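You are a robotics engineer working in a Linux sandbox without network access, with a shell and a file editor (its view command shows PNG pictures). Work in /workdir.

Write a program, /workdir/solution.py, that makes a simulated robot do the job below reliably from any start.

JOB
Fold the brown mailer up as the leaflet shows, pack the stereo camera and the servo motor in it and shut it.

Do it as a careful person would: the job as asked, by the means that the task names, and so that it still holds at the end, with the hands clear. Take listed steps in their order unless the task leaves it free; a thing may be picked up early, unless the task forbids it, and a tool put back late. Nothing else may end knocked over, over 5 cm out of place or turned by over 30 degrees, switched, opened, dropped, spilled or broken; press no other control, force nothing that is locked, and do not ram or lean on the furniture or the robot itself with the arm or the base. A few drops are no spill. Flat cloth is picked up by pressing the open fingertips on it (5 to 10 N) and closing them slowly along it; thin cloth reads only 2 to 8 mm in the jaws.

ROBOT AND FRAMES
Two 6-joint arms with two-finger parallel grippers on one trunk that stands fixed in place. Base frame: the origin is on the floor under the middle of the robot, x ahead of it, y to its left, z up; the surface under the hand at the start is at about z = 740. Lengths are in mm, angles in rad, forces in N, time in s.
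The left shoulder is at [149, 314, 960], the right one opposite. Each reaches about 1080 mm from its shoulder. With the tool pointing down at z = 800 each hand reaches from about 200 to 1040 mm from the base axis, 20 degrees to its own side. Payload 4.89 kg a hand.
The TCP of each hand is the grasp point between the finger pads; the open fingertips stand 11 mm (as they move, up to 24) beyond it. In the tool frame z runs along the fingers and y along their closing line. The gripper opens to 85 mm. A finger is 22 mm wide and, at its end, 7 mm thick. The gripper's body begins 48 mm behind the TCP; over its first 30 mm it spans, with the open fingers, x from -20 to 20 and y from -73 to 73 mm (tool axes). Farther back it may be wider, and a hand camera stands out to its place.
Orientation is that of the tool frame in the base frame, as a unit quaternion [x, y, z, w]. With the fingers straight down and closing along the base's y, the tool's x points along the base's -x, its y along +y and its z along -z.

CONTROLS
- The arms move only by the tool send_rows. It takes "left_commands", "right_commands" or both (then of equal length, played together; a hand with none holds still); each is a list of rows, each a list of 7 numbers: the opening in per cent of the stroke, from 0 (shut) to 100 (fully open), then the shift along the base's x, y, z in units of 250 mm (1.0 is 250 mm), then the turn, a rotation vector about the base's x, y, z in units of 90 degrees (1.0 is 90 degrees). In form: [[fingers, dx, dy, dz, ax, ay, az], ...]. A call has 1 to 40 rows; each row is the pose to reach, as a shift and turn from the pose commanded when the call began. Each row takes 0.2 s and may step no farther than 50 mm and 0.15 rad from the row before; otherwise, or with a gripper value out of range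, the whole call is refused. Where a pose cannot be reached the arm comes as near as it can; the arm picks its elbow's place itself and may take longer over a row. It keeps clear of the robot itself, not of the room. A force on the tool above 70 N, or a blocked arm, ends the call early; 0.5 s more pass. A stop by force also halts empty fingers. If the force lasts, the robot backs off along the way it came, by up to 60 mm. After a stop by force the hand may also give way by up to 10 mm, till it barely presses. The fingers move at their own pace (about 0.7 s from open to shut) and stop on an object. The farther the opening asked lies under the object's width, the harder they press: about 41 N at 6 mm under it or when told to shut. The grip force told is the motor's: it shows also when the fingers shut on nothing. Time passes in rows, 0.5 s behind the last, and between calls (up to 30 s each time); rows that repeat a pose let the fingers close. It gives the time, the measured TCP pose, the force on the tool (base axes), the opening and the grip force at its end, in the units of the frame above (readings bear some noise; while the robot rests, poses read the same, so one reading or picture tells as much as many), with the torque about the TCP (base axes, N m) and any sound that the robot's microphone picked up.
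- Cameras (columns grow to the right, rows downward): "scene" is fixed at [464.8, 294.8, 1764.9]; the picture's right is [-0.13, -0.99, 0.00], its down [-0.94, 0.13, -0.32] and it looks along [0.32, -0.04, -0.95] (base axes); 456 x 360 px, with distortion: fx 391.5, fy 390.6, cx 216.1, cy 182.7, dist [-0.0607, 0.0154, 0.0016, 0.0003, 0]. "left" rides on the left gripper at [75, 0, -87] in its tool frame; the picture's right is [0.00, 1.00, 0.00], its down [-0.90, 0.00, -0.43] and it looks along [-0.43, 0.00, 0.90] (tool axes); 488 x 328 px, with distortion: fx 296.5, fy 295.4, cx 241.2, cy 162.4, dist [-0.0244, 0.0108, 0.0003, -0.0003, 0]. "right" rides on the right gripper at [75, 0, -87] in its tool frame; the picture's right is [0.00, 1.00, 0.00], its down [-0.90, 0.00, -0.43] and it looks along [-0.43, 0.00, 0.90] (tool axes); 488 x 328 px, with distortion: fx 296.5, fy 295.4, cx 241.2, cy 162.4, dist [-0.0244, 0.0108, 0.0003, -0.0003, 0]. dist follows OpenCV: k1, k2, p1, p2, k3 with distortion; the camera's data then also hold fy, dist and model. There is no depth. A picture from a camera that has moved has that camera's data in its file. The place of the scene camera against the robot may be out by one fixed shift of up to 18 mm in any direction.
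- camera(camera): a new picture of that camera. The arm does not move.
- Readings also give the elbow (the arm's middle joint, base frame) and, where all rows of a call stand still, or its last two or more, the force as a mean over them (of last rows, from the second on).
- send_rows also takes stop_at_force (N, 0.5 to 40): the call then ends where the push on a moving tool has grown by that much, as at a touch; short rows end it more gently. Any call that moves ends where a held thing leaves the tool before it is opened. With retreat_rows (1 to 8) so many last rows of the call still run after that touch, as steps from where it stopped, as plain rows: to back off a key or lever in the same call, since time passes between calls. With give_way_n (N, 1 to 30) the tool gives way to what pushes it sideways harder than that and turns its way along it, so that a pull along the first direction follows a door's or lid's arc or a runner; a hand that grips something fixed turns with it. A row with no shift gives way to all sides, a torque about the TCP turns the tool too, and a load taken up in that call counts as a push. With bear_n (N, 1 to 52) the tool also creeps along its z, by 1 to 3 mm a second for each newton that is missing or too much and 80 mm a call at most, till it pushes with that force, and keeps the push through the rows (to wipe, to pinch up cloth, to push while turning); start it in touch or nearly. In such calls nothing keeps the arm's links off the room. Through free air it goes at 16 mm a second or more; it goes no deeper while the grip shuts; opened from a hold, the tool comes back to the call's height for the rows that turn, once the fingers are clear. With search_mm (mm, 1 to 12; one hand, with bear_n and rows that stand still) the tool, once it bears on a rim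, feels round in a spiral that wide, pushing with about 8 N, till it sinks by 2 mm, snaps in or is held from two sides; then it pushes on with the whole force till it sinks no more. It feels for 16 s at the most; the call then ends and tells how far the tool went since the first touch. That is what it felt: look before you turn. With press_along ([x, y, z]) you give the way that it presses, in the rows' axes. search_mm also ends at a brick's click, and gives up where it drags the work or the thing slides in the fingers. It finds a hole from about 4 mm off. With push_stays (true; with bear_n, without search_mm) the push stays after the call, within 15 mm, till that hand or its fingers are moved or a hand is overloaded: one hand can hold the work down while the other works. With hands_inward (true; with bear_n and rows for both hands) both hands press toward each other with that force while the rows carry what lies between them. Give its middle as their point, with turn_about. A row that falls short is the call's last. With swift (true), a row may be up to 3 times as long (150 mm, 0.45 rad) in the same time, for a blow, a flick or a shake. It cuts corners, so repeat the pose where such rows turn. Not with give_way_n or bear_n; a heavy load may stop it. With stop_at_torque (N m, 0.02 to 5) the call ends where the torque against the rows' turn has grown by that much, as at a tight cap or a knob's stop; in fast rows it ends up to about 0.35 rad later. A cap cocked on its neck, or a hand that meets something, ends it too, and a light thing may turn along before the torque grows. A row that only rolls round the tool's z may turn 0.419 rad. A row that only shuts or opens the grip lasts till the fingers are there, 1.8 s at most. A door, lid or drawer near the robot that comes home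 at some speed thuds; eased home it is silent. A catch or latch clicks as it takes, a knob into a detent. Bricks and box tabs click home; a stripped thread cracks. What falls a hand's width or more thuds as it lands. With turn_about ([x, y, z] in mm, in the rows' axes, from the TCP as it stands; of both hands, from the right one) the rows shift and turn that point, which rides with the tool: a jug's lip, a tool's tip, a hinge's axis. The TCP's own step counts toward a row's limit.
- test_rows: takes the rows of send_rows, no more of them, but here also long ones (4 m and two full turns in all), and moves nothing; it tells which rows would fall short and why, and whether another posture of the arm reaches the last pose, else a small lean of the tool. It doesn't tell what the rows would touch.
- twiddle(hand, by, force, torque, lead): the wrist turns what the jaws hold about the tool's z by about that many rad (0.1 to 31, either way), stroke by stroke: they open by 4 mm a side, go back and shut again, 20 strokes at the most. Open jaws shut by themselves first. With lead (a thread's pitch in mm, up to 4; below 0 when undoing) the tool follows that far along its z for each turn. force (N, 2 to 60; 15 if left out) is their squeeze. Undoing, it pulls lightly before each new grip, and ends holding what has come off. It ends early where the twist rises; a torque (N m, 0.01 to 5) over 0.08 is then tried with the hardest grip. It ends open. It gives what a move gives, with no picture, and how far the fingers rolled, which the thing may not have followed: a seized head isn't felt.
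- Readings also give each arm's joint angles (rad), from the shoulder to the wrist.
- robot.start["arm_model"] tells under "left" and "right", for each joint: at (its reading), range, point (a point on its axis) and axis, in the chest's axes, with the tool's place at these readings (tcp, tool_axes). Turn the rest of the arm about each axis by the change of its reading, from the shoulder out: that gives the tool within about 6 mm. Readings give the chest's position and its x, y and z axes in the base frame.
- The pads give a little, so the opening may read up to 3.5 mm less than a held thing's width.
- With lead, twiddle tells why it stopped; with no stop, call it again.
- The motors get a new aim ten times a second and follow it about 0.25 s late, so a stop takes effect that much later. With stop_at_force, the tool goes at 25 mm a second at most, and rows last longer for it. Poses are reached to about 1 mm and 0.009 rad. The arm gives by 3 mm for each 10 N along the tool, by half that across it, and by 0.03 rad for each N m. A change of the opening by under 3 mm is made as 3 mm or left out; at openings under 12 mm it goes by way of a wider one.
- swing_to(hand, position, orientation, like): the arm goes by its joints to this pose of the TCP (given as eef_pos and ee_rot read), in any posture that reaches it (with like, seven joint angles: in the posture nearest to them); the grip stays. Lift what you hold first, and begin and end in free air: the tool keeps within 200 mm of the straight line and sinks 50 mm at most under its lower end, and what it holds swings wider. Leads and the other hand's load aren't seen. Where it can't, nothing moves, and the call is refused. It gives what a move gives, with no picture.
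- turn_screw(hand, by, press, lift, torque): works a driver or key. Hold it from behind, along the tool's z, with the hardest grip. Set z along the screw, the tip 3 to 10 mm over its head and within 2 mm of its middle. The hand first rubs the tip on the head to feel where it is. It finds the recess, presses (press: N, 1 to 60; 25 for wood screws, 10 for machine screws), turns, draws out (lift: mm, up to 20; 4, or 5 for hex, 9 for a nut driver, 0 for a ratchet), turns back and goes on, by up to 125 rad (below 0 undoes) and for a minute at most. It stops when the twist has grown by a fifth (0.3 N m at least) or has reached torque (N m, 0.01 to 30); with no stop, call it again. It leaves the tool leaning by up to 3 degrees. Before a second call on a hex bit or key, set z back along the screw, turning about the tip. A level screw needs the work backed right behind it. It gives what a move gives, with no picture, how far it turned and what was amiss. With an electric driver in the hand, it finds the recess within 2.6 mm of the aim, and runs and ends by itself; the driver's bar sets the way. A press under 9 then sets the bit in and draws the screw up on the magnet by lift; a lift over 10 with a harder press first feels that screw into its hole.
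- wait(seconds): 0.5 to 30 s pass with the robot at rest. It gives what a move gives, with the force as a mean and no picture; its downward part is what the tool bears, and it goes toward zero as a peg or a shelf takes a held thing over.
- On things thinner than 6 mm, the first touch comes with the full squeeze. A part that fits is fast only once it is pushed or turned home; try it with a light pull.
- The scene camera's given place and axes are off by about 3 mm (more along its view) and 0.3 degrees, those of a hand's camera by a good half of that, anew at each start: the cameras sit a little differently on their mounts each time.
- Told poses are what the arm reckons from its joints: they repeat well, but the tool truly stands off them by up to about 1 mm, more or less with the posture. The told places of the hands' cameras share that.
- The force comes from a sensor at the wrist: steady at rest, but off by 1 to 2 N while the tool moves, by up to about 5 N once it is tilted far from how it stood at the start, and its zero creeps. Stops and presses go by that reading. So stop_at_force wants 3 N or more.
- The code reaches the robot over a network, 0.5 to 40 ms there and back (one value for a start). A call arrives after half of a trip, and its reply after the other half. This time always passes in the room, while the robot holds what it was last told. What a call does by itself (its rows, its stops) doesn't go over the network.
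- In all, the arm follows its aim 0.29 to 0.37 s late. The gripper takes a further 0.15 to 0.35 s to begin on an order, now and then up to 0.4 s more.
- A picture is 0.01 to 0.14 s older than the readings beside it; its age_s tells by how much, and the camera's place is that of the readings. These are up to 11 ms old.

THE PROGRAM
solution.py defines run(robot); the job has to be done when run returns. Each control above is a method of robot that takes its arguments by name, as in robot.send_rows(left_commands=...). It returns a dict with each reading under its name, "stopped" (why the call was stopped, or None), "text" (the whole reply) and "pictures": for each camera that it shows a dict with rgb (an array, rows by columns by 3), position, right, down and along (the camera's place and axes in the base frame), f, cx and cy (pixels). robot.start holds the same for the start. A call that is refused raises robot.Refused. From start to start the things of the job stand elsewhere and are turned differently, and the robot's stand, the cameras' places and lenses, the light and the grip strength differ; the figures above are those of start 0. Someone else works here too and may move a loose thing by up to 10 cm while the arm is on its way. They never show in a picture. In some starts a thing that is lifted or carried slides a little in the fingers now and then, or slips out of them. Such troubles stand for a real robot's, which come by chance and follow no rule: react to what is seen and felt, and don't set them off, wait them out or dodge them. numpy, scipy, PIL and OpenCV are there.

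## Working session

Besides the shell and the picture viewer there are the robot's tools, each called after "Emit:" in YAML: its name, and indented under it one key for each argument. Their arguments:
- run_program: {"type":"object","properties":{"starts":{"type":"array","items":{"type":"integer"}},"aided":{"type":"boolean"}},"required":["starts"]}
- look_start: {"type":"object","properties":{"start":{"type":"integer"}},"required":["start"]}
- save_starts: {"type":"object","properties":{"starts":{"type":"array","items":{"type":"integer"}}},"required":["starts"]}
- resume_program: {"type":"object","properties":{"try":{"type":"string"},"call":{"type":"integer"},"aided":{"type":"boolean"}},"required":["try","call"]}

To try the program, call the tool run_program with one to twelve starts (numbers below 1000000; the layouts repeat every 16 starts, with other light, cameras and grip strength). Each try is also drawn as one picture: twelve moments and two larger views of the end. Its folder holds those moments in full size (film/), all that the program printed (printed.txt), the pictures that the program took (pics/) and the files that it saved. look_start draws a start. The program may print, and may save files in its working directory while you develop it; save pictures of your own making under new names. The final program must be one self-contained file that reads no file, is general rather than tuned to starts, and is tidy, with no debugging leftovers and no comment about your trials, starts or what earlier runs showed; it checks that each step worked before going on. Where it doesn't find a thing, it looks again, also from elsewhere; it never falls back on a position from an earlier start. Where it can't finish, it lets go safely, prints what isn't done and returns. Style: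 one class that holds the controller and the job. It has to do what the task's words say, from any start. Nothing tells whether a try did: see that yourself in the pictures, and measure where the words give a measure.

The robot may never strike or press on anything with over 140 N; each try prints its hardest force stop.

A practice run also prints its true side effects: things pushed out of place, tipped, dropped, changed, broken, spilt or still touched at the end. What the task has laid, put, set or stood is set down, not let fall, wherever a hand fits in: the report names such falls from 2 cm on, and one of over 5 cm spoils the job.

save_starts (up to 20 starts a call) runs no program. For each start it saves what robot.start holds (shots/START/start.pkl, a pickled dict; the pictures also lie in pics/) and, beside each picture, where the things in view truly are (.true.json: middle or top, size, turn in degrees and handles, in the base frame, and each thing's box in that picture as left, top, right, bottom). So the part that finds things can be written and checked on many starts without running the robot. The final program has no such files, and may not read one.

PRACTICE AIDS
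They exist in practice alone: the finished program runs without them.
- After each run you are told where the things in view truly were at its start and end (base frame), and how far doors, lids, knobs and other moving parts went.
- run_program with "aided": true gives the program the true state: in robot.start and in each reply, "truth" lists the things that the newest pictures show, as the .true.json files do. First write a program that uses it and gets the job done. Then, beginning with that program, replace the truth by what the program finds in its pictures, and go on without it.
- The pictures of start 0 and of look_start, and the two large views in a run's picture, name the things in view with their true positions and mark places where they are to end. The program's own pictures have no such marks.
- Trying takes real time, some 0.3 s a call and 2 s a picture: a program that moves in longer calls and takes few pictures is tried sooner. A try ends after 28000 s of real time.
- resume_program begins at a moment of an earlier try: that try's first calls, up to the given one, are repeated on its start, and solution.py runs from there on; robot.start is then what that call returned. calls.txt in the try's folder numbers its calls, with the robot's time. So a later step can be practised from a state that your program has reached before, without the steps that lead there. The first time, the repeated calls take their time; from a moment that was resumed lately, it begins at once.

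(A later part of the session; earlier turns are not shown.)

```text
truly, parts that move: brown mailer right lid wing turns from 90 (shut) to 0 (open) degrees: 0 at the start, 0 to 170.2 on the way, 95.2 at the end; brown mailer tuck flap turns from 90 (shut) to 0 (open) degrees: -0 at the start, -0 to 122.2 on the way, 88.3 at the end; brown mailer right back ear turns from 90 (shut) to 0 (open) degrees: 0 at the start, 0 to 134.3 on the way, 89.5 at the end; brown mailer lid turns from 90 (shut) to 0 (open) degrees: -0 at the start, -16.9 to 91.3 on the way, 91.3 at the end; stapler arm turns from 0 (shut) to 9 (open) degrees: -0 at the start, -0 to -0 on the way, -0 at the end; brown mailer left lid wing turns from 90 (shut) to 0 (open) degrees: 0 at the start, -0.4 to 172 on the way, 96.6 at the end; brown mailer right inner wall turns from 90 (shut) to 0 (open) degrees: 0 at the start, 0 to 138.9 on the way, 89.6 at the end; brown mailer back wall turns from 90 (shut) to 0 (open) degrees: -0 at the start, -0.8 to 126.9 on the way, 91.1 at the end

start 52: the program ran to its end; ended at 799 s after 330 calls; force stops 0; side effects: none; picture: runs/075_start52/film.png
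truly, at the start (base frame, mm): brown mailer middle [715.0, 139.0, 741.0], turned 159.0 degrees; stereo camera middle [1025.0, 136.0, 750.0], turned 119.0 degrees; brown mailer inside top [713.0, 135.0, 743.0], turned 159.0 degrees; servo motor middle [448.0, 20.0, 749.0], turned -177.0 degrees; brown mailer right front ear middle [643.0, 255.0, 741.0], turned to -0.0 degrees (shut 90.0, open 0.0); brown mailer right inner wall middle [544.0, 206.0, 741.0], turned to 0.0 degrees (shut 90.0, open 0.0); brown mailer right wall top middle [574.0, 194.0, 741.0], turned to 0.0 degrees (shut 90.0, open 0.0); brown mailer right outer wall middle [605.0, 182.0, 741.0], turned to -0.0 degrees (shut 90.0, open 0.0); mailer leaflet middle [775.0, -251.0, 873.0], turned -179.0 degrees; brown mailer tuck flap middle [626.0, -88.0, 741.0], turned to -0.0 degrees (shut 90.0, open 0.0); brown mailer front wall middle [745.0, 216.0, 741.0], turned to 0.0 degrees (shut 90.0, open 0.0); brown mailer right back ear middle [584.0, 102.0, 741.0], turned to 0.0 degrees (shut 90.0, open 0.0); brown mailer lid middle [654.0, -15.0, 741.0], turned to -0.0 degrees (shut 90.0, open 0.0); brown mailer right lid wing middle [562.0, 20.0, 741.0], turned to 0.0 degrees (shut 90.0, open 0.0); brown mailer left lid wing middle [746.0, -51.0, 741.0], turned to 0.0 degrees (shut 90.0, open 0.0); brown mailer back wall middle [684.0, 61.0, 741.0], turned to -0.0 degrees (shut 90.0, open 0.0)
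truly, at the end (base frame, mm): brown mailer lid middle [416.0, 20.0, 798.0], turned to 91.3 degrees (shut 90.0, open 0.0); brown mailer left wall top middle [413.0, 105.0, 800.0], turned to 91.5 degrees (shut 90.0, open 0.0); brown mailer back wall middle [469.0, 21.0, 771.0], turned to 91.2 degrees (shut 90.0, open 0.0); brown mailer right wall top middle [417.0, -65.0, 800.0], turned to 91.4 degrees (shut 90.0, open 0.0); brown mailer left lid wing middle [415.0, 96.0, 777.0], turned to 94.1 degrees (shut 90.0, open 0.0); brown mailer left inner wall middle [414.0, 101.0, 771.0], turned to 87.8 degrees (shut 90.0, open 0.0); brown mailer right lid wing middle [418.0, -55.0, 777.0], turned to 94.9 degrees (shut 90.0, open 0.0); brown mailer left outer wall middle [413.0, 109.0, 771.0], turned to 89.5 degrees (shut 90.0, open 0.0); brown mailer tuck flap middle [364.0, 19.0, 770.0], turned to 88.2 degrees (shut 90.0, open 0.0); brown mailer front wall middle [361.0, 19.0, 771.0], turned to 89.2 degrees (shut 90.0, open 0.0); brown mailer right inner wall middle [417.0, -61.0, 771.0], turned to 87.9 degrees (shut 90.0, open 0.0); brown mailer right outer wall middle [417.0, -68.0, 771.0], turned to 89.5 degrees (shut 90.0, open 0.0); stapler arm middle [309.0, -340.0, 781.0], turned to -0.0 degrees (shut 0.0, open 9.0); stapler middle [310.0, -340.0, 756.0], turned 160.0 degrees; mailer leaflet middle [775.0, -251.0, 873.0], turned -179.0 degrees
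truly, parts that move: brown mailer right front ear turns from 90 (shut) to 0 (open) degrees: -0 at the start, -0 to 134.5 on the way, 89.5 at the end; brown mailer right inner wall turns from 90 (shut) to 0 (open) degrees: 0 at the start, 0 to 140.9 on the way, 87.9 at the end; brown mailer right wall top turns from 90 (shut) to 0 (open) degrees: 0 at the start, -2.1 to 93.2 on the way, 91.4 at the end; brown mailer right outer wall turns from 90 (shut) to 0 (open) degrees: -0 at the start, -0.2 to 90.5 on the way, 89.5 at the end; brown mailer tuck flap turns from 90 (shut) to 0 (open) degrees: -0 at the start, -0 to 118.5 on the way, 88.2 at the end; brown mailer front wall turns from 90 (shut) to 0 (open) degrees: 0 at the start, 0 to 123.3 on the way, 89.2 at the end; brown mailer right back ear turns from 90 (shut) to 0 (open) degrees: 0 at the start, 0 to 137.2 on the way, 89.5 at the end; brown mailer lid turns from 90 (shut) to 0 (open) degrees: -0 at the start, -16.5 to 91.4 on the way, 91.3 at the end

start 42: the program ran to its end; ended at 810 s after 322 calls; force stops 0; side effects: none; picture: runs/075_start42/film.png
truly, at the start (base frame, mm): brown mailer middle [761.0, 337.0, 741.0], turned -125.0 degrees; stereo camera middle [1016.0, 416.0, 750.0], turned 104.0 degrees; brown mailer inside top [764.0, 335.0, 743.0], turned -125.0 degrees; servo motor middle [583.0, 77.0, 749.0], turned 27.0 degrees; brown mailer front wall middle [693.0, 385.0, 741.0], turned to 0.0 degrees (shut 90.0, open 0.0); brown mailer left front ear middle [757.0, 473.0, 741.0], turned to -0.0 degrees (shut 90.0, open 0.0); brown mailer right front ear middle [631.0, 296.0, 741.0], turned to -0.0 degrees (shut 90.0, open 0.0); brown mailer left outer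 wall middle [829.0, 433.0, 741.0], turned to -0.0 degrees (shut 90.0, open 0.0); brown mailer right inner wall middle [655.0, 188.0, 741.0], turned to 0.0 degrees (shut 90.0, open 0.0); brown mailer left wall top middle [848.0, 460.0, 741.0], turned to 0.0 degrees (shut 90.0, open 0.0); brown mailer left inner wall middle [867.0, 487.0, 741.0], turned to 0.0 degrees (shut 90.0, open 0.0); brown mailer right wall top middle [673.0, 214.0, 741.0], turned to 0.0 degrees (shut 90.0, open 0.0); brown mailer right outer wall middle [692.0, 241.0, 741.0], turned to -0.0 degrees (shut 90.0, open 0.0)
truly, at the end (base frame, mm): brown mailer lid middle [513.0, 6.0, 798.0], turned to 91.4 degrees (shut 90.0, open 0.0); brown mailer left wall top middle [513.0, 91.0, 800.0], turned to 92.6 degrees (shut 90.0, open 0.0); brown mailer back wall middle [566.0, 6.0, 771.0], turned to 91.1 degrees (shut 90.0, open 0.0); brown mailer right wall top middle [512.0, -79.0, 800.0], turned to 91.3 degrees (shut 90.0, open 0.0); brown mailer left lid wing middle [514.0, 81.0, 777.0], turned to 94.8 degrees (shut 90.0, open 0.0); brown mailer right lid wing middle [513.0, -69.0, 777.0], turned to 94.2 degrees (shut 90.0, open 0.0); brown mailer left inner wall middle [513.0, 88.0, 771.0], turned to 86.7 degrees (shut 90.0, open 0.0); brown mailer tuck flap middle [461.0, 7.0, 770.0], turned to 88.2 degrees (shut 90.0, open 0.0); brown mailer left outer wall middle [513.0, 95.0, 771.0], turned to 89.5 degrees (shut 90.0, open 0.0); brown mailer front wall middle [458.0, 7.0, 771.0], turned to 89.3 degrees (shut 90.0, open 0.0); brown mailer right inner wall middle [512.0, -75.0, 771.0], turned to 88.0 degrees (shut 90.0, open 0.0); brown mailer right outer wall middle [512.0, -82.0, 771.0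], turned to 89.5 degrees (shut 90.0, open 0.0); stapler arm middle [777.0, -340.0, 781.0], turned to -0.0 degrees (shut 0.0, open 9.0)
truly, parts that move: brown mailer front wall turns from 90 (shut) to 0 (open) degrees: 0 at the start, 0 to 123.9 on the way, 89.3 at the end; brown mailer left front ear turns from 90 (shut) to 0 (open) degrees: -0 at the start, -0 to 137.7 on the way, 90 at the end; brown mailer right front ear turns from 90 (shut) to 0 (open) degrees: -0 at the start, -0 to 137.5 on the way, 89.5 at the end; brown mailer left outer wall turns from 90 (shut) to 0 (open) degrees: -0 at the start, -0.2 to 90.5 on the way, 89.5 at the end; brown mailer right inner wall turns from 90 (shut) to 0 (open) degrees: 0 at the start, 0 to 139.3 on the way, 88 at the end; brown mailer left wall top turns from 90 (shut) to 0 (open) degrees: 0 at the start, -1.6 to 94.9 on the way, 92.6 at the end; brown mailer left inner wall turns from 90 (shut) to 0 (open) degrees: 0 at the start, 0 to 139.2 on the way, 86.7 at the end; brown mailer right wall top turns from 90 (shut) to 0 (open) degrees: 0 at the start, -3.9 to 93 on the way, 91.3 at the end

start 44: the program ran to its end; ended at 826 s after 350 calls; force stops 0; side effects: none; picture: runs/075_start44/film.png
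truly, at the start (base frame, mm): brown mailer middle [808.0, 154.0, 741.0], turned 179.0 degrees; stereo camera middle [1025.0, 19.0, 750.0], turned -49.0 degrees; brown mailer inside top [808.0, 150.0, 743.0], turned 179.0 degrees; servo motor middle [463.0, 187.0, 749.0], turned -179.0 degrees; mailer leaflet middle [760.0, -263.0, 873.0], turned -178.0 degrees; brown mailer right inner wall middle [625.0, 158.0, 741.0], turned to 0.0 degrees (shut 90.0, open 0.0); brown mailer right front ear middle [701.0, 238.0, 741.0], turned to -0.0 degrees (shut 90.0, open 0.0); brown mailer right lid wing middle [706.0, -10.0, 741.0], turned to 0.0 degrees (shut 90.0, open 0.0); brown mailer right wall top middle [657.0, 157.0, 741.0], turned to 0.0 degrees (shut 90.0, open 0.0); brown mailer tuck flap middle [803.0, -89.0, 741.0], turned to -0.0 degrees (shut 90.0, open 0.0); brown mailer right outer wall middle [690.0, 156.0, 741.0], turned to -0.0 degrees (shut 90.0, open 0.0); brown mailer lid middle [805.0, -11.0, 741.0], turned to -0.0 degrees (shut 90.0, open 0.0); brown mailer right back ear middle [698.0, 74.0, 741.0], turned to 0.0 degrees (shut 90.0, open 0.0); brown mailer front wall middle [810.0, 237.0, 741.0], turned to 0.0 degrees (shut 90.0, open 0.0); wiring chart middle [790.0, -466.0, 880.0], turned 0.0 degrees; brown mailer back wall middle [806.0, 71.0, 741.0], turned to -0.0 degrees (shut 90.0, open 0.0)
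truly, at the end (base frame, mm): brown mailer lid middle [420.0, 4.0, 798.0], turned to 91.5 degrees (shut 90.0, open 0.0); brown mailer left wall top middle [416.0, 90.0, 800.0], turned to 91.5 degrees (shut 90.0, open 0.0); brown mailer back wall middle [473.0, 7.0, 771.0], turned to 91.0 degrees (shut 90.0, open 0.0); brown mailer right wall top middle [423.0, -81.0, 800.0], turned to 91.1 degrees (shut 90.0, open 0.0); brown mailer left lid wing middle [418.0, 80.0, 777.0], turned to 93.7 degrees (shut 90.0, open 0.0); brown mailer left inner wall middle [417.0, 86.0, 771.0], turned to 87.8 degrees (shut 90.0, open 0.0); brown mailer right lid wing middle [424.0, -71.0, 777.0], turned to 93.9 degrees (shut 90.0, open 0.0); brown mailer left outer wall middle [416.0, 93.0, 771.0], turned to 89.5 degrees (shut 90.0, open 0.0); brown mailer tuck flap middle [368.0, 2.0, 770.0], turned to 88.1 degrees (shut 90.0, open 0.0); brown mailer front wall middle [365.0, 2.0, 771.0], turned to 89.4 degrees (shut 90.0, open 0.0); brown mailer right inner wall middle [423.0, -77.0, 771.0], turned to 88.2 degrees (shut 90.0, open 0.0); brown mailer right outer wall middle [423.0, -84.0, 771.0], turned to 89.5 degrees (shut 90.0, open 0.0); stapler arm middle [309.0, -340.0, 781.0], turned to -0.0 degrees (shut 0.0, open 9.0); stapler middle [310.0, -340.0, 756.0], turned 160.0 degrees; mailer leaflet middle [760.0, -263.0, 873.0], turned -178.0 degrees
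truly, parts that move: brown mailer right inner wall turns from 90 (shut) to 0 (open) degrees: 0 at the start, 0 to 140.9 on the way, 88.2 at the end; brown mailer right front ear turns from 90 (shut) to 0 (open) degrees: -0 at the start, -0 to 135 on the way, 89.5 at the end; brown mailer right lid wing turns from 90 (shut) to 0 (open) degrees: 0 at the start, -0.8 to 167.6 on the way, 93.9 at the end; brown mailer right wall top turns from 90 (shut) to 0 (open) degrees: 0 at the start, -2.2 to 92.9 on the way, 91.1 at the end; brown mailer tuck flap turns from 90 (shut) to 0 (open) degrees: -0 at the start, -0 to 119.8 on the way, 88.1 at the end; brown mailer right outer wall turns from 90 (shut) to 0 (open) degrees: -0 at the start, -0.2 to 90.5 on the way, 89.5 at the end; brown mailer lid turns from 90 (shut) to 0 (open) degrees: -0 at the start, -16.6 to 91.5 on the way, 91.5 at the end; brown mailer right back ear turns from 90 (shut) to 0 (open) degrees: 0 at the start, 0 to 136.9 on the way, 89.5 at the end

start 45: the program ran to its end; ended at 828 s after 330 calls; force stops 0; side effects: none; picture: runs/075_start45/film.png
truly, at the start (base frame, mm): brown mailer middle [780.0, 277.0, 741.0], turned -123.0 degrees; stereo camera middle [1096.0, 340.0, 750.0], turned 52.0 degrees; brown mailer inside top [784.0, 275.0, 743.0], turned -123.0 degrees; servo motor middle [568.0, 99.0, 749.0], turned -38.0 degrees; brown mailer right inner wall middle [681.0, 123.0, 741.0], turned to 0.0 degrees (shut 90.0, open 0.0); brown mailer right wall top middle [699.0, 150.0, 741.0], turned to 0.0 degrees (shut 90.0, open 0.0); brown mailer left front ear middle [770.0, 413.0, 741.0], turned to -0.0 degrees (shut 90.0, open 0.0); brown mailer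 front wall middle [710.0, 322.0, 741.0], turned to 0.0 degrees (shut 90.0, open 0.0); brown mailer right outer wall middle [717.0, 178.0, 741.0], turned to -0.0 degrees (shut 90.0, open 0.0); brown mailer right back ear middle [791.0, 141.0, 741.0], turned to 0.0 degrees (shut 90.0, open 0.0); brown mailer right front ear middle [653.0, 230.0, 741.0], turned to -0.0 degrees (shut 90.0, open 0.0); stapler arm middle [812.0, -375.0, 781.0], turned to -0.0 degrees (shut 0.0, open 9.0); stapler middle [813.0, -375.0, 756.0], turned -155.0 degrees; brown mailer right lid wing middle [867.0, 104.0, 741.0], turned to 0.0 degrees (shut 90.0, open 0.0); brown mailer left outer wall middle [844.0, 376.0, 741.0], turned to -0.0 degrees (shut 90.0, open 0.0); brown mailer left wall top middle [862.0, 404.0, 741.0], turned to 0.0 degrees (shut 90.0, open 0.0)
truly, at the end (base frame, mm): brown mailer lid middle [555.0, -28.0, 798.0], turned to 91.4 degrees (shut 90.0, open 0.0); brown mailer left wall top middle [554.0, 57.0, 800.0], turned to 90.9 degrees (shut 90.0, open 0.0); brown mailer back wall middle [608.0, -28.0, 771.0], turned to 91.1 degrees (shut 90.0, open 0.0); brown mailer right wall top middle [555.0, -113.0, 801.0], turned to 90.4 degrees (shut 90.0, open 0.0); brown mailer left lid wing middle [555.0, 47.0, 777.0], turned to 95.0 degrees (shut 90.0, open 0.0); brown mailer left inner wall middle [554.0, 53.0, 771.0], turned to 88.4 degrees (shut 90.0, open 0.0); brown mailer right lid wing middle [556.0, -103.0, 777.0], turned to 94.2 degrees (shut 90.0, open 0.0); brown mailer left outer wall middle [554.0, 61.0, 771.0], turned to 89.5 degrees (shut 90.0, open 0.0); brown mailer tuck flap middle [503.0, -28.0, 770.0], turned to 88.2 degrees (shut 90.0, open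 0.0); brown mailer front wall middle [500.0, -28.0, 771.0], turned to 89.3 degrees (shut 90.0, open 0.0); brown mailer right inner wall middle [555.0, -109.0, 771.0], turned to 89.0 degrees (shut 90.0, open 0.0); brown mailer right outer wall middle [555.0, -116.0, 771.0], turned to 89.5 degrees (shut 90.0, open 0.0); stapler arm middle [812.0, -375.0, 781.0], turned to -0.0 degrees (shut 0.0, open 9.0)
truly, parts that move: brown mailer right inner wall turns from 90 (shut) to 0 (open) degrees: 0 at the start, 0 to 140.9 on the way, 89 at the end; brown mailer right wall top turns from 90 (shut) to 0 (open) degrees: 0 at the start, -1.8 to 92 on the way, 90.4 at the end; brown mailer left front ear turns from 90 (shut) to 0 (open) degrees: -0 at the start, -0 to 137.6 on the way, 90 at the end; brown mailer front wall turns from 90 (shut) to 0 (open) degrees: 0 at the start, 0 to 123.4 on the way, 89.3 at the end; brown mailer right outer wall turns from 90 (shut) to 0 (open) degrees: -0 at the start, -0.3 to 90.5 on the way, 89.5 at the end; brown mailer right back ear turns from 90 (shut) to 0 (open) degrees: 0 at the start, 0 to 137.6 on the way, 89.5 at the end; brown mailer right front ear turns from 90 (shut) to 0 (open) degrees: -0 at the start, -0 to 135.7 on the way, 89.5 at the end; stapler arm turns from 0 (shut) to 9 (open) degrees: -0 at the start, -0 to -0 on the way, -0 at the end

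start 47: the program ran to its end; ended at 837 s after 338 calls; force stops 0; side effects: none; picture: runs/075_start47/film.png
truly, at the start (base frame, mm): brown mailer middle [753.0, 150.0, 741.0], turned -158.0 degrees; stereo camera middle [1064.0, 169.0, 750.0], turned 90.0 degrees; brown mailer inside top [755.0, 146.0, 743.0], turned -158.0 degrees; servo motor middle [456.0, 78.0, 749.0], turned -19.0 degrees; brown mailer right lid wing middle [725.0, -41.0, 741.0], turned to 0.0 degrees (shut 90.0, open 0.0); brown mailer right inner wall middle [584.0, 80.0, 741.0], turned to 0.0 degrees (shut 90.0, open 0.0); brown mailer right back ear middle [684.0, 32.0, 741.0], turned to 0.0 degrees (shut 90.0, open 0.0); brown mailer right wall top middle [613.0, 92.0, 741.0], turned to 0.0 degrees (shut 90.0, open 0.0); mailer leaflet middle [800.0, -266.0, 873.0], turned 180.0 degrees; brown mailer right outer wall middle [644.0, 105.0, 741.0], turned to -0.0 degrees (shut 90.0, open 0.0); brown mailer right front ear middle [621.0, 184.0, 741.0], turned to -0.0 degrees (shut 90.0, open 0.0); brown mailer front wall middle [721.0, 227.0, 741.0], turned to 0.0 degrees (shut 90.0, open 0.0); brown mailer lid middle [816.0, -3.0, 741.0], turned to -0.0 degrees (shut 90.0, open 0.0); brown mailer back wall middle [785.0, 72.0, 741.0], turned to -0.0 degrees (shut 90.0, open 0.0); brown mailer tuck flap middle [846.0, -76.0, 741.0], turned to -0.0 degrees (shut 90.0, open 0.0); stapler arm middle [309.0, -340.0, 781.0], turned to -0.0 degrees (shut 0.0, open 9.0)
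truly, at the end (base frame, mm): brown mailer lid middle [417.0, 6.0, 798.0], turned to 91.2 degrees (shut 90.0, open 0.0); brown mailer left wall top middle [414.0, 91.0, 800.0], turned to 91.1 degrees (shut 90.0, open 0.0); brown mailer back wall middle [469.0, 7.0, 771.0], turned to 91.1 degrees (shut 90.0, open 0.0); brown mailer right wall top middle [418.0, -79.0, 800.0], turned to 90.9 degrees (shut 90.0, open 0.0); brown mailer left lid wing middle [415.0, 81.0, 777.0], turned to 95.6 degrees (shut 90.0, open 0.0); brown mailer left inner wall middle [414.0, 88.0, 771.0], turned to 88.2 degrees (shut 90.0, open 0.0); brown mailer right lid wing middle [419.0, -70.0, 777.0], turned to 93.1 degrees (shut 90.0, open 0.0); brown mailer tuck flap middle [365.0, 5.0, 770.0], turned to 88.4 degrees (shut 90.0, open 0.0); brown mailer left outer wall middle [414.0, 95.0, 771.0], turned to 89.5 degrees (shut 90.0, open 0.0); brown mailer front wall middle [362.0, 5.0, 771.0], turned to 89.3 degrees (shut 90.0, open 0.0); brown mailer right inner wall middle [418.0, -75.0, 771.0], turned to 88.4 degrees (shut 90.0, open 0.0); brown mailer right outer wall middle [418.0, -82.0, 771.0], turned to 89.5 degrees (shut 90.0, open 0.0); stapler arm middle [309.0, -340.0, 781.0], turned to -0.0 degrees (shut 0.0, open 9.0); stapler middle [310.0, -340.0, 756.0], turned 160.0 degrees
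truly, parts that move: brown mailer right lid wing turns from 90 (shut) to 0 (open) degrees: 0 at the start, -2.1 to 166.5 on the way, 93.1 at the end; brown mailer right inner wall turns from 90 (shut) to 0 (open) degrees: 0 at the start, 0 to 140.6 on the way, 88.4 at the end; brown mailer right back ear turns from 90 (shut) to 0 (open) degrees: 0 at the start, 0 to 135.1 on the way, 89.5 at the end; brown mailer right wall top turns from 90 (shut) to 0 (open) degrees: 0 at the start, -2.2 to 92.6 on the way, 90.9 at the end; brown mailer right outer wall turns from 90 (shut) to 0 (open) degrees: -0 at the start, -0.2 to 90.5 on the way, 89.5 at the end; brown mailer right front ear turns from 90 (shut) to 0 (open) degrees: -0 at the start, -0 to 136.4 on the way, 89.5 at the end; brown mailer front wall turns from 90 (shut) to 0 (open) degrees: 0 at the start, 0 to 122.9 on the way, 89.3 at the end; brown mailer lid turns from 90 (shut) to 0 (open) degrees: -0 at the start, -17.5 to 91.2 on the way, 91.2 at the end

start 48: the program ran to its end; ended at 773 s after 318 calls; force stops 0; side effects: none; picture: runs/075_start48/film.png
truly, at the start (base frame, mm): brown mailer middle [744.0, 389.0, 741.0], turned -136.0 degrees; stereo camera middle [983.0, 435.0, 750.0], turned 166.0 degrees; brown mailer inside top [747.0, 386.0, 743.0], turned -136.0 degrees; servo motor middle [622.0, 127.0, 749.0], turned 145.0 degrees; brown mailer right inner wall middle [613.0, 262.0, 741.0], turned to 0.0 degrees (shut 90.0, open 0.0); brown mailer right lid wing middle [789.0, 201.0, 741.0], turned to 0.0 degrees (shut 90.0, open 0.0); brown mailer right back ear middle [723.0, 255.0, 741.0], turned to 0.0 degrees (shut 90.0, open 0.0); brown mailer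 right wall top middle [636.0, 284.0, 741.0], turned to 0.0 degrees (shut 90.0, open 0.0); brown mailer right front ear middle [609.0, 373.0, 741.0], turned to -0.0 degrees (shut 90.0, open 0.0); brown mailer front wall middle [687.0, 449.0, 741.0], turned to -0.0 degrees (shut 90.0, open 0.0); brown mailer right outer wall middle [660.0, 307.0, 741.0], turned to -0.0 degrees (shut 90.0, open 0.0); brown mailer left front ear middle [765.0, 524.0, 741.0], turned to -0.0 degrees (shut 90.0, open 0.0); stapler arm middle [777.0, -340.0, 781.0], turned to -0.0 degrees (shut 0.0, open 9.0); stapler middle [778.0, -339.0, 756.0], turned -155.0 degrees
truly, at the end (base frame, mm): brown mailer lid middle [515.0, 8.0, 798.0], turned to 91.4 degrees (shut 90.0, open 0.0); brown mailer left wall top middle [514.0, 93.0, 800.0], turned to 90.8 degrees (shut 90.0, open 0.0); brown mailer back wall middle [568.0, 9.0, 771.0], turned to 91.1 degrees (shut 90.0, open 0.0); brown mailer right wall top middle [516.0, -77.0, 800.0], turned to 91.1 degrees (shut 90.0, open 0.0); brown mailer left lid wing middle [515.0, 83.0, 777.0], turned to 94.7 degrees (shut 90.0, open 0.0); brown mailer left inner wall middle [514.0, 89.0, 771.0], turned to 88.5 degrees (shut 90.0, open 0.0); brown mailer right lid wing middle [517.0, -67.0, 777.0], turned to 96.2 degrees (shut 90.0, open 0.0); brown mailer left outer wall middle [514.0, 97.0, 771.0], turned to 89.5 degrees (shut 90.0, open 0.0); brown mailer tuck flap middle [464.0, 8.0, 770.0], turned to 88.1 degrees (shut 90.0, open 0.0); brown mailer front wall middle [461.0, 8.0, 771.0], turned to 89.3 degrees (shut 90.0, open 0.0); brown mailer right inner wall middle [516.0, -73.0, 771.0], turned to 88.2 degrees (shut 90.0, open 0.0); brown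 mailer right outer wall middle [516.0, -81.0, 771.0], turned to 89.5 degrees (shut 90.0, open 0.0); stapler arm middle [777.0, -340.0, 781.0], turned to -0.0 degrees (shut 0.0, open 9.0)
truly, parts that move: brown mailer right inner wall turns from 90 (shut) to 0 (open) degrees: 0 at the start, 0 to 138.6 on the way, 88.2 at the end; brown mailer right lid wing turns from 90 (shut) to 0 (open) degrees: 0 at the start, -1.4 to 172 on the way, 96.2 at the end; brown mailer right back ear turns from 90 (shut) to 0 (open) degrees: 0 at the start, 0 to 135.5 on the way, 89.5 at the end; brown mailer right wall top turns from 90 (shut) to 0 (open) degrees: 0 at the start, -2.2 to 92.8 on the way, 91.1 at the end; brown mailer right front ear turns from 90 (shut) to 0 (open) degrees: -0 at the start, -0 to 135.8 on the way, 89.5 at the end; brown mailer front wall turns from 90 (shut) to 0 (open) degrees: -0 at the start, -0 to 123.6 on the way, 89.3 at the end; brown mailer right outer wall turns from 90 (shut) to 0 (open) degrees: -0 at the start, -0.1 to 90.5 on the way, 89.5 at the end; brown mailer left front ear turns from 90 (shut) to 0 (open) degrees: -0 at the start, -0 to 138.6 on the way, 90 at the end

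start 55: the program ran to its end; ended at 777 s after 320 calls; force stops 0; side effects: none; picture: runs/075_start55/film.png
truly, at the start (base frame, mm): brown mailer middle [811.0, 359.0, 741.0], turned -130.0 degrees; stereo camera middle [986.0, 608.0, 750.0], turned 17.0 degrees; brown mailer inside top [814.0, 357.0, 743.0], turned -130.0 degrees; servo motor middle [560.0, 129.0, 749.0], turned -46.0 degrees; brown mailer right inner wall middle [693.0, 219.0, 741.0], turned to 0.0 degrees (shut 90.0, open 0.0); brown mailer right front ear middle [678.0, 329.0, 741.0], turned to -0.0 degrees (shut 90.0, open 0.0); brown mailer right wall top middle [714.0, 244.0, 741.0], turned to 0.0 degrees (shut 90.0, open 0.0); brown mailer front wall middle [747.0, 413.0, 741.0], turned to 0.0 degrees (shut 90.0, open 0.0); brown mailer right outer wall middle [735.0, 269.0, 741.0], turned to -0.0 degrees (shut 90.0, open 0.0)
truly, at the end (base frame, mm): brown mailer lid middle [515.0, 9.0, 798.0], turned to 91.5 degrees (shut 90.0, open 0.0); brown mailer left wall top middle [511.0, 94.0, 801.0], turned to 89.8 degrees (shut 90.0, open 0.0); brown mailer back wall middle [568.0, 11.0, 771.0], turned to 91.0 degrees (shut 90.0, open 0.0); brown mailer right wall top middle [517.0, -76.0, 801.0], turned to 90.4 degrees (shut 90.0, open 0.0); brown mailer left lid wing middle [513.0, 84.0, 777.0], turned to 94.5 degrees (shut 90.0, open 0.0); brown mailer left inner wall middle [512.0, 90.0, 772.0], turned to 89.5 degrees (shut 90.0, open 0.0); brown mailer right lid wing middle [518.0, -67.0, 777.0], turned to 93.8 degrees (shut 90.0, open 0.0); brown mailer tuck flap middle [463.0, 7.0, 770.0], turned to 88.1 degrees (shut 90.0, open 0.0); brown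 mailer left outer wall middle [511.0, 97.0, 771.0], turned to 89.5 degrees (shut 90.0, open 0.0); brown mailer front wall middle [460.0, 7.0, 771.0], turned to 89.3 degrees (shut 90.0, open 0.0); brown mailer right inner wall middle [517.0, -73.0, 771.0], turned to 88.9 degrees (shut 90.0, open 0.0); brown mailer right outer wall middle [517.0, -80.0, 771.0], turned to 89.5 degrees (shut 90.0, open 0.0); stapler arm middle [777.0, -340.0, 781.0], turned to -0.0 degrees (shut 0.0, open 9.0)
truly, parts that move: brown mailer right inner wall turns from 90 (shut) to 0 (open) degrees: 0 at the start, 0 to 138.8 on the way, 88.9 at the end; brown mailer right front ear turns from 90 (shut) to 0 (open) degrees: -0 at the start, -0 to 135.1 on the way, 89.5 at the end; brown mailer right wall top turns from 90 (shut) to 0 (open) degrees: 0 at the start, -2.3 to 92.1 on the way, 90.4 at the end; brown mailer front wall turns from 90 (shut) to 0 (open) degrees: 0 at the start, 0 to 123.5 on the way, 89.3 at the end; brown mailer right outer wall turns from 90 (shut) to 0 (open) degrees: -0 at the start, -0.2 to 90.5 on the way, 89.5 at the end; brown mailer left outer wall turns from 90 (shut) to 0 (open) degrees: -0 at the start, -0.1 to 90.5 on the way, 89.5 at the end; brown mailer left front ear turns from 90 (shut) to 0 (open) degrees: -0 at the start, -0 to 138.8 on the way, 90 at the end; brown mailer back wall turns from 90 (shut) to 0 (open) degrees: -0 at the start, -0.3 to 127.5 on the way, 91 at the end

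start 56: the program ran to its end; ended at 821 s after 326 calls; force stops 0; side effects: none; picture: runs/075_start56/film.png
truly, at the start (base frame, mm): brown mailer middle [763.0, 148.0, 741.0], turned 178.0 degrees; stereo camera middle [1068.0, 134.0, 750.0], turned 20.0 degrees; brown mailer inside top [763.0, 144.0, 743.0], turned 178.0 degrees; servo motor middle [489.0, 71.0, 749.0], turned -160.0 degrees; mailer leaflet middle [751.0, -245.0, 873.0], turned -174.0 degrees; brown mailer right front ear middle [658.0, 234.0, 741.0], turned to -0.0 degrees (shut 90.0, open 0.0); brown mailer front wall middle [766.0, 231.0, 741.0], turned to 0.0 degrees (shut 90.0, open 0.0); brown mailer right lid wing middle [658.0, -14.0, 741.0], turned to 0.0 degrees (shut 90.0, open 0.0); brown mailer right outer wall middle [645.0, 153.0, 741.0], turned to -0.0 degrees (shut 90.0, open 0.0); brown mailer right wall top middle [612.0, 154.0, 741.0], turned to 0.0 degrees (shut 90.0, open 0.0); brown mailer tuck flap middle [753.0, -95.0, 741.0], turned to -0.0 degrees (shut 90.0, open 0.0); brown mailer right inner wall middle [580.0, 155.0, 741.0], turned to 0.0 degrees (shut 90.0, open 0.0); brown mailer lid middle [756.0, -17.0, 741.0], turned to -0.0 degrees (shut 90.0, open 0.0); brown mailer left front ear middle [875.0, 226.0, 741.0], turned to -0.0 degrees (shut 90.0, open 0.0); brown mailer right back ear middle [651.0, 70.0, 741.0], turned to 0.0 degrees (shut 90.0, open 0.0); brown mailer back wall middle [760.0, 64.0, 741.0], turned to -0.0 degrees (shut 90.0, open 0.0)
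truly, at the end (base frame, mm): brown mailer lid middle [413.0, 10.0, 798.0], turned to 91.4 degrees (shut 90.0, open 0.0); brown mailer left wall top middle [406.0, 95.0, 800.0], turned to 91.6 degrees (shut 90.0, open 0.0); brown mailer back wall middle [466.0, 15.0, 771.0], turned to 91.1 degrees (shut 90.0, open 0.0); brown mailer right wall top middle [420.0, -75.0, 800.0], turned to 91.3 degrees (shut 90.0, open 0.0); brown mailer left lid wing middle [408.0, 85.0, 777.0], turned to 96.2 degrees (shut 90.0, open 0.0); brown mailer left inner wall middle [406.0, 92.0, 771.0], turned to 87.7 degrees (shut 90.0, open 0.0); brown mailer right lid wing middle [420.0, -65.0, 777.0], turned to 94.5 degrees (shut 90.0, open 0.0); brown mailer left outer wall middle [406.0, 99.0, 771.0], turned to 89.5 degrees (shut 90.0, open 0.0); brown mailer tuck flap middle [362.0, 6.0, 770.0], turned to 88.1 degrees (shut 90.0, open 0.0); brown mailer front wall middle [359.0, 6.0, 771.0], turned to 89.3 degrees (shut 90.0, open 0.0); brown mailer right inner wall middle [419.0, -71.0, 771.0], turned to 88.0 degrees (shut 90.0, open 0.0); brown mailer right outer wall middle [420.0, -78.0, 771.0], turned to 89.5 degrees (shut 90.0, open 0.0); stapler arm middle [309.0, -340.0, 781.0], turned to -0.0 degrees (shut 0.0, open 9.0); stapler middle [310.0, -340.0, 756.0], turned 160.0 degrees; mailer leaflet middle [751.0, -245.0, 873.0], turned -174.0 degrees
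truly, parts that move: brown mailer right front ear turns from 90 (shut) to 0 (open) degrees: -0 at the start, -0 to 136.3 on the way, 89.5 at the end; brown mailer front wall turns from 90 (shut) to 0 (open) degrees: 0 at the start, 0 to 123.7 on the way, 89.3 at the end; brown mailer right lid wing turns from 90 (shut) to 0 (open) degrees: 0 at the start, 0 to 168.5 on the way, 94.5 at the end; brown mailer right outer wall turns from 90 (shut) to 0 (open) degrees: -0 at the start, -0.2 to 90.5 on the way, 89.5 at the end; brown mailer right wall top turns from 90 (shut) to 0 (open) degrees: 0 at the start, -2.3 to 92.9 on the way, 91.3 at the end; brown mailer tuck flap turns from 90 (shut) to 0 (open) degrees: -0 at the start, -0 to 122.7 on the way, 88.1 at the end; brown mailer right inner wall turns from 90 (shut) to 0 (open) degrees: 0 at the start, 0 to 140.6 on the way, 88 at the end; brown mailer lid turns from 90 (shut) to 0 (open) degrees: -0 at the start, -17.2 to 91.5 on the way, 91.4 at the end

start 62: the program ran to its end; ended at 805 s after 338 calls; force stops 0; side effects: none; picture: runs/075_start62/film.png
truly, at the start (base frame, mm): brown mailer middle [763.0, 44.0, 741.0], turned 92.0 degrees; stereo camera middle [1039.0, 103.0, 750.0], turned 1.0 degrees; brown mailer inside top [759.0, 44.0, 743.0], turned 92.0 degrees; servo motor middle [456.0, 145.0, 749.0], turned -113.0 degrees; brown mailer left lid wing middle [600.0, -59.0, 741.0], turned to 0.0 degrees (shut 90.0, open 0.0); brown mailer right inner wall middle [758.0, 227.0, 741.0], turned to 0.0 degrees (shut 90.0, open 0.0); brown mailer right back ear middle [678.0, 150.0, 741.0], turned to 0.0 degrees (shut 90.0, open 0.0); brown mailer left back ear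 middle [684.0, -67.0, 741.0], turned to 0.0 degrees (shut 90.0, open 0.0); brown mailer right wall top middle [759.0, 195.0, 741.0], turned to 0.0 degrees (shut 90.0, open 0.0); mailer leaflet middle [775.0, -271.0, 873.0], turned -180.0 degrees; brown mailer right lid wing middle [594.0, 138.0, 741.0], turned to 0.0 degrees (shut 90.0, open 0.0); brown mailer tuck flap middle [519.0, 38.0, 741.0], turned to -0.0 degrees (shut 90.0, open 0.0); brown mailer right outer wall middle [760.0, 162.0, 741.0], turned to -0.0 degrees (shut 90.0, open 0.0); brown mailer lid middle [598.0, 40.0, 741.0], turned to -0.0 degrees (shut 90.0, open 0.0); brown mailer back wall middle [679.0, 42.0, 741.0], turned to -0.0 degrees (shut 90.0, open 0.0); brown mailer left inner wall middle [768.0, -139.0, 741.0], turned to 0.0 degrees (shut 90.0, open 0.0)
truly, at the end (base frame, mm): brown mailer lid middle [416.0, 0.0, 798.0], turned to 91.4 degrees (shut 90.0, open 0.0); brown mailer left wall top middle [411.0, 85.0, 800.0], turned to 91.7 degrees (shut 90.0, open 0.0); brown mailer back wall middle [469.0, 3.0, 771.0], turned to 91.0 degrees (shut 90.0, open 0.0); brown mailer right wall top middle [420.0, -85.0, 801.0], turned to 90.5 degrees (shut 90.0, open 0.0); brown mailer left lid wing middle [412.0, 75.0, 777.0], turned to 95.4 degrees (shut 90.0, open 0.0); brown mailer left inner wall middle [411.0, 82.0, 771.0], turned to 87.6 degrees (shut 90.0, open 0.0); brown mailer right lid wing middle [420.0, -75.0, 777.0], turned to 95.0 degrees (shut 90.0, open 0.0); brown mailer left outer wall middle [411.0, 89.0, 771.0], turned to 89.5 degrees (shut 90.0, open 0.0); brown mailer tuck flap middle [364.0, -2.0, 770.0], turned to 88.1 degrees (shut 90.0, open 0.0); brown mailer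 front wall middle [361.0, -3.0, 771.0], turned to 89.4 degrees (shut 90.0, open 0.0); brown mailer right inner wall middle [420.0, -81.0, 771.0], turned to 88.9 degrees (shut 90.0, open 0.0); brown mailer right outer wall middle [420.0, -88.0, 771.0], turned to 89.5 degrees (shut 90.0, open 0.0); stapler arm middle [309.0, -340.0, 781.0], turned to -0.0 degrees (shut 0.0, open 9.0); stapler middle [310.0, -340.0, 756.0], turned 160.0 degrees; mailer leaflet middle [775.0, -271.0, 873.0], turned -180.0 degrees
truly, parts that move: brown mailer left lid wing turns from 90 (shut) to 0 (open) degrees: 0 at the start, -1 to 169.6 on the way, 95.4 at the end; brown mailer right inner wall turns from 90 (shut) to 0 (open) degrees: 0 at the start, 0 to 137.8 on the way, 88.9 at the end; brown mailer right back ear turns from 90 (shut) to 0 (open) degrees: 0 at the start, 0 to 136.5 on the way, 89.5 at the end; brown mailer left back ear turns from 90 (shut) to 0 (open) degrees: 0 at the start, -1.5 to 139.8 on the way, 90 at the end; brown mailer right wall top turns from 90 (shut) to 0 (open) degrees: 0 at the start, -2.8 to 92.1 on the way, 90.5 at the end; brown mailer right lid wing turns from 90 (shut) to 0 (open) degrees: 0 at the start, -2.2 to 169.3 on the way, 95 at the end; brown mailer tuck flap turns from 90 (shut) to 0 (open) degrees: -0 at the start, -0 to 120.3 on the way, 88.1 at the end; brown mailer right outer wall turns from 90 (shut) to 0 (open) degrees: -0 at the start, -0.2 to 90.8 on the way, 89.5 at the end
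```

```bash
cd /workdir; python3 dev/sum.py 075 140
```

```text
075_start42 == end call 322 t 810
   survey spot4 0.87 moved [ 60. 340. -126.] err [-1.9 -2.5 -1. ]
   bring_bla handle 62 right inner -1.0 -1.0 31 spot [515. 5.]
   bring_bla [26] row 5 (left): LEFT
   pack_came spot237 0.72 moved [-1. 3.4 -1.3] err [-1.1 3. -1. ]
   pack_serv spot258 0.63 moved [-1.4 2.9 -1.2] err [-1.1 3. -1. ]
075_start44 == end call 350 t 826
   survey spot4 0.86 moved [100. 150. 180.] err [7.9 4.1 1. ]
   clear_wor [15] row 9 (left): LEFT
   bring_bla handle 68 right inner -1.0 -1.0 31 spot [420. 0.]
   fold_back fit81 steady r 0.93/144 moved [-1.7 -4.8 -0.3] err [-0.2 -0.9 0.3] |
   fold_back wait 89
   lock_righ wait 204
   pack_came item231 stere l [ 14. 3.2 180.4] [1011.0, 15.0, 750.0]
   pack_came [244] row 14 (left): LEFT
   pack_came spot267 0.84 moved [2.4 1.8 0.7] err [3.1 1.9 1. ]
   pack_came item275 stere l [ 3.4 -0.8 0.3] [419.0, 37.0, 753.0]
   pack_serv spot286 0.83 moved [5.5 2.8 1.3] err [3.1 1.9 1. ]
075_start45 == end call 330 t 828
   survey spot4 0.85 moved [ 85. 270. -123.] err [3.1 8. 0. ]
   bring_bla handle 60 right inner -1.0 -1.0 31 spot [550. -30.]
   bring_bla handle 33 left inner -1.0 -1.0 31 spot [550. -30.]
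   fold_back fit89 steady r 0.92/147 moved [ 1.8 -4.6 -0.1] err [ 0.9 -0.7 -0.3] |
   lock_left fit212 roll_side l 0.71/163 moved [-1.6 5.5 0.2] err [-1.2 0.9 -0.1] |
   pack_came spot244 0.75 moved [ 1. 3. -2.9] err [ 1. 3. -3.]
   pack_serv spot265 0.63 moved [0.6 3.6 0.2] err [ 1. 3. -0.]
   shut [321] row 2 (left): LEFT
075_start47 == end call 338 t 837
   survey spot4 0.86 moved [ 45. 145. -156.] err [9.3 1.6 2. ]
   bring_bla handle 62 right inner -1.0 -1.0 31 spot [420. 0.]
   bring_bla [32] row 6 (left): LEFT
   bring_bla fit39 find_mailer l 0.01/3 moved [-2.5 1.8 1. ] err [371.3 13.4 69. ] |ri26
   bring_bla spot41 0.81 moved [-150. 340. -66.] err [2.4 3.3 2. ]
   bring_bla handle 33 right inner -1.0 -1.0 31 spot [420. 0.]
   fold_fron fit74 started l 0.91/87 moved [-0.6 2.1 -0.3] err [ 0.7 -3.6 -0.6] |
   pack_came spot251 0.86 moved [-0.3 2.9 0.8] err [1.1 2. 1. ]
   pack_serv spot272 0.87 moved [ 5.3 2.5 -1.8] err [ 6.1 1.8 -2. ]
   pack_serv wait 280
075_start48 == end call 318 t 773
   survey spot4 0.85 moved [ 55. 395. -135.] err [-12.1 3.3 1. ]
   bring_bla handle 66 right inner -1.0 -1.0 31 spot [515. 5.]
   bring_bla [25] row 18 (left): LEFT
   fold_fron fit60 started l 0.91/90 moved [-0.1 2.4 -0.4] err [ 0.3 -3. 0.2] |
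   lock_left wait 199
   pack_came spot233 0.79 moved [-3.8 1.8 -0.7] err [-3. 1.1 -1. ]
   pack_serv spot252 0.60 moved [-1.3 2.1 -0.7] err [-3. 1.1 -1. ]
   fold_wing wait 293
075_start51 == end call 355 t 840
   survey spot4 0.85 moved [125. 395. 105.] err [-3.6 6.1 1. ]
   bring_bla handle 144 right inner 1.0 1.0 31 spot [475. 100.]
   bring_bla [26] row 4 (left): LEFT
   fold_fron fit60 started l 0.89/84 moved [-1.8 3.1 -0.3] err [-0.6 -2.6 -0.5] |
   fold_back [77] left SHORT: row 3 (row 3: the arm would meet the robot's body; short by 3.0 mm and 0.0 rad)
   fold_back wait 81
   raise_sid wait 167
   raise_sid [172] left SHORT: row 3 (row 3: the arm would meet the robot's body; short by 3.0 mm and 0.0 rad)
   raise_sid wait 178
   pack_came item232 stere l [ -3.4 -2.1 179.4] [1046.0, 585.0, 750.0]
   pack_came spot249 0.71 moved [ 0.7 8.1 -6.6] err [ 1.1 7. -7. ]
   pack_came wait 257
   pack_serv spot288 0.65 moved [ 1.8 2. -0.6] err [ 1. -0. -1.]
   fold_wing [330] row 15 (left): LEFT
   shut [345] row 17 (left): LEFT
075_start52 == end call 330 t 799
   survey spot4 0.83 moved [ 20. 140. 159.] err [-4.3 -2.7 0. ]
   bring_bla handle 67 right inner -1.0 -1.0 31 spot [420. 15.]
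   bring_bla [24] row 11 (left): LEFT
   bring_bla wait 29
   fold_back fit74 steady r 0.92/144 moved [ 1. -5.4 -0.3] err [-0.2 0.3 -0.3] |
   pack_came spot245 0.81 moved [-1.9 1.4 2.1] err [-1. 2. 2.]
   pack_serv spot264 0.79 moved [-0.8 2.2 2.2] err [-1. 2. 2.]
   shut [320] row 17 (left): LEFT
075_start54 == end call 335 t 839
   survey spot4 0.88 moved [ 65. 100. 81.] err [-8.2 0.6 1. ]
   bring_bla handle 185 right inner 1.0 1.0 31 spot [415. 20.]
   bring_bla fit22 tip_up l 0.55/28 moved [ 2.8 -0.2 0.1] err [ 1.4 -1.1 0.3] |
   fold_back fit74 steady r 0.94/151 moved [ 0.1 -6.8 -0.3] err [ 0.7 -0.4 0.2] |
   lock_righ fit197 right_walls l 0.83/91 moved [ 1.1 -0.9 0.5] err [ 3.1 0.3 -0.3] |
   pack_came wait 241
   pack_came spot249 0.81 moved [-0.6 1.4 0.3] err [ 0.1 1. -0. ]
   pack_serv spot270 0.82 moved [0.5 1.8 0.4] err [ 0.1 1. -0. ]
075_start55 == end call 320 t 777
   survey spot4 0.86 moved [ 120. 365. -129.] err [-10.4 3. 1. ]
   bring_bla handle 65 right inner -1.0 -1.0 31 spot [515. 5.]
   lock_left wait 199
   lock_left [205] row 2 (left): LEFT
   pack_came spot234 0.65 moved [2.9 8. 1.3] err [3.2 6.9 1. ]
   pack_serv spot255 0.68 moved [3.5 7.9 1.4] err [3.2 6.9 1. ]
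   shut [310] row 17 (left): LEFT
075_start56 == end call 326 t 821
   survey spot4 0.87 moved [ 60. 150. 177.] err [ 3.1 -1.9 -1. ]
   bring_bla handle 66 right inner -1.0 -1.0 31 spot [420. 5.]
   bring_bla handle 36 left inner -1.0 -1.0 31 spot [420. 5.]
   fold_fron fit75 started l 0.87/91 moved [-0.3 2.6 -0.1] err [-0.6 -4.1 -0.3] |
   fold_back fit86 steady r 0.91/145 moved [-0.7 -4.8 0.2] err [-0.3 -0.9 -0.1] |
   pack_came spot243 0.86 moved [-1.9 2.2 -3. ] err [-0.9 1.1 -3. ]
   pack_serv spot262 0.88 moved [-0.4 2.9 -3.2] err [-0.9 1.1 -3. ]
075_start62 == end call 338 t 805
   survey spot4 0.87 moved [75. 45. 90.] err [ 0.6 -12. -2. ]
   bring_bla handle 149 right inner 1.0 1.0 31 spot [420. 0.]
   fold_back fit70 steady r 0.93/145 moved [-0.2 -4.8 -0.3] err [-1.3 -0. -0.1] |
   raise_sid fit161 steady r 0.80/134 moved [ 0.4 -0.5 -0.6] err [-3.1 -0.2 -0.2] |
   lock_left wait 207
   pack_came spot241 0.79 moved [0.3 1.6 0.7] err [-1. 1. 1.]
   pack_serv fit252 find_mailer r 0.94/237 moved [-2.5 -0.4 -0.3] err [-3.2 -1.2 -0. ] |
   pack_serv [259] row 9 (right): LEFT
   pack_serv fit263 find_mailer r 0.94/236 moved [0.5 0.5 0. ] err [-2.6 -0.8 -0. ] |
   pack_serv spot273 0.69 moved [1.6 1.8 1. ] err [-1. 1. 1.]
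   pack_serv fit281 find_mailer r 0.95/238 moved [-1. -1.7 0.2] err [-2.7 -1.3 0. ] |
   shut [329] row 4 (left): LEFT
075_start70 == end call 325 t 800
   survey spot4 0.86 moved [ 60. 105. 81.] err [-4.2 6.4 1. ]
   bring_bla handle 198 right inner 1.0 1.0 31 spot [420. 15.]
   bring_bla fit22 tip_up l 0.57/29 moved [1.7 0.1 0.3] err [ 1.6 -0.5 0.4] |
   fold_back fit70 steady r 0.92/147 moved [-0.3 -5.2 0.2] err [ 0. -0.9 0.4] |
   pack_came spot236 0.92 moved [ 0.1 -0.4 -2.8] err [-0.1 -1. -3. ]
   pack_serv spot257 0.94 moved [ 1.8 -0.2 -2.8] err [-0.1 -1. -3. ]
   fold_wing wait 273
   shut [315] row 17 (left): LEFT
```

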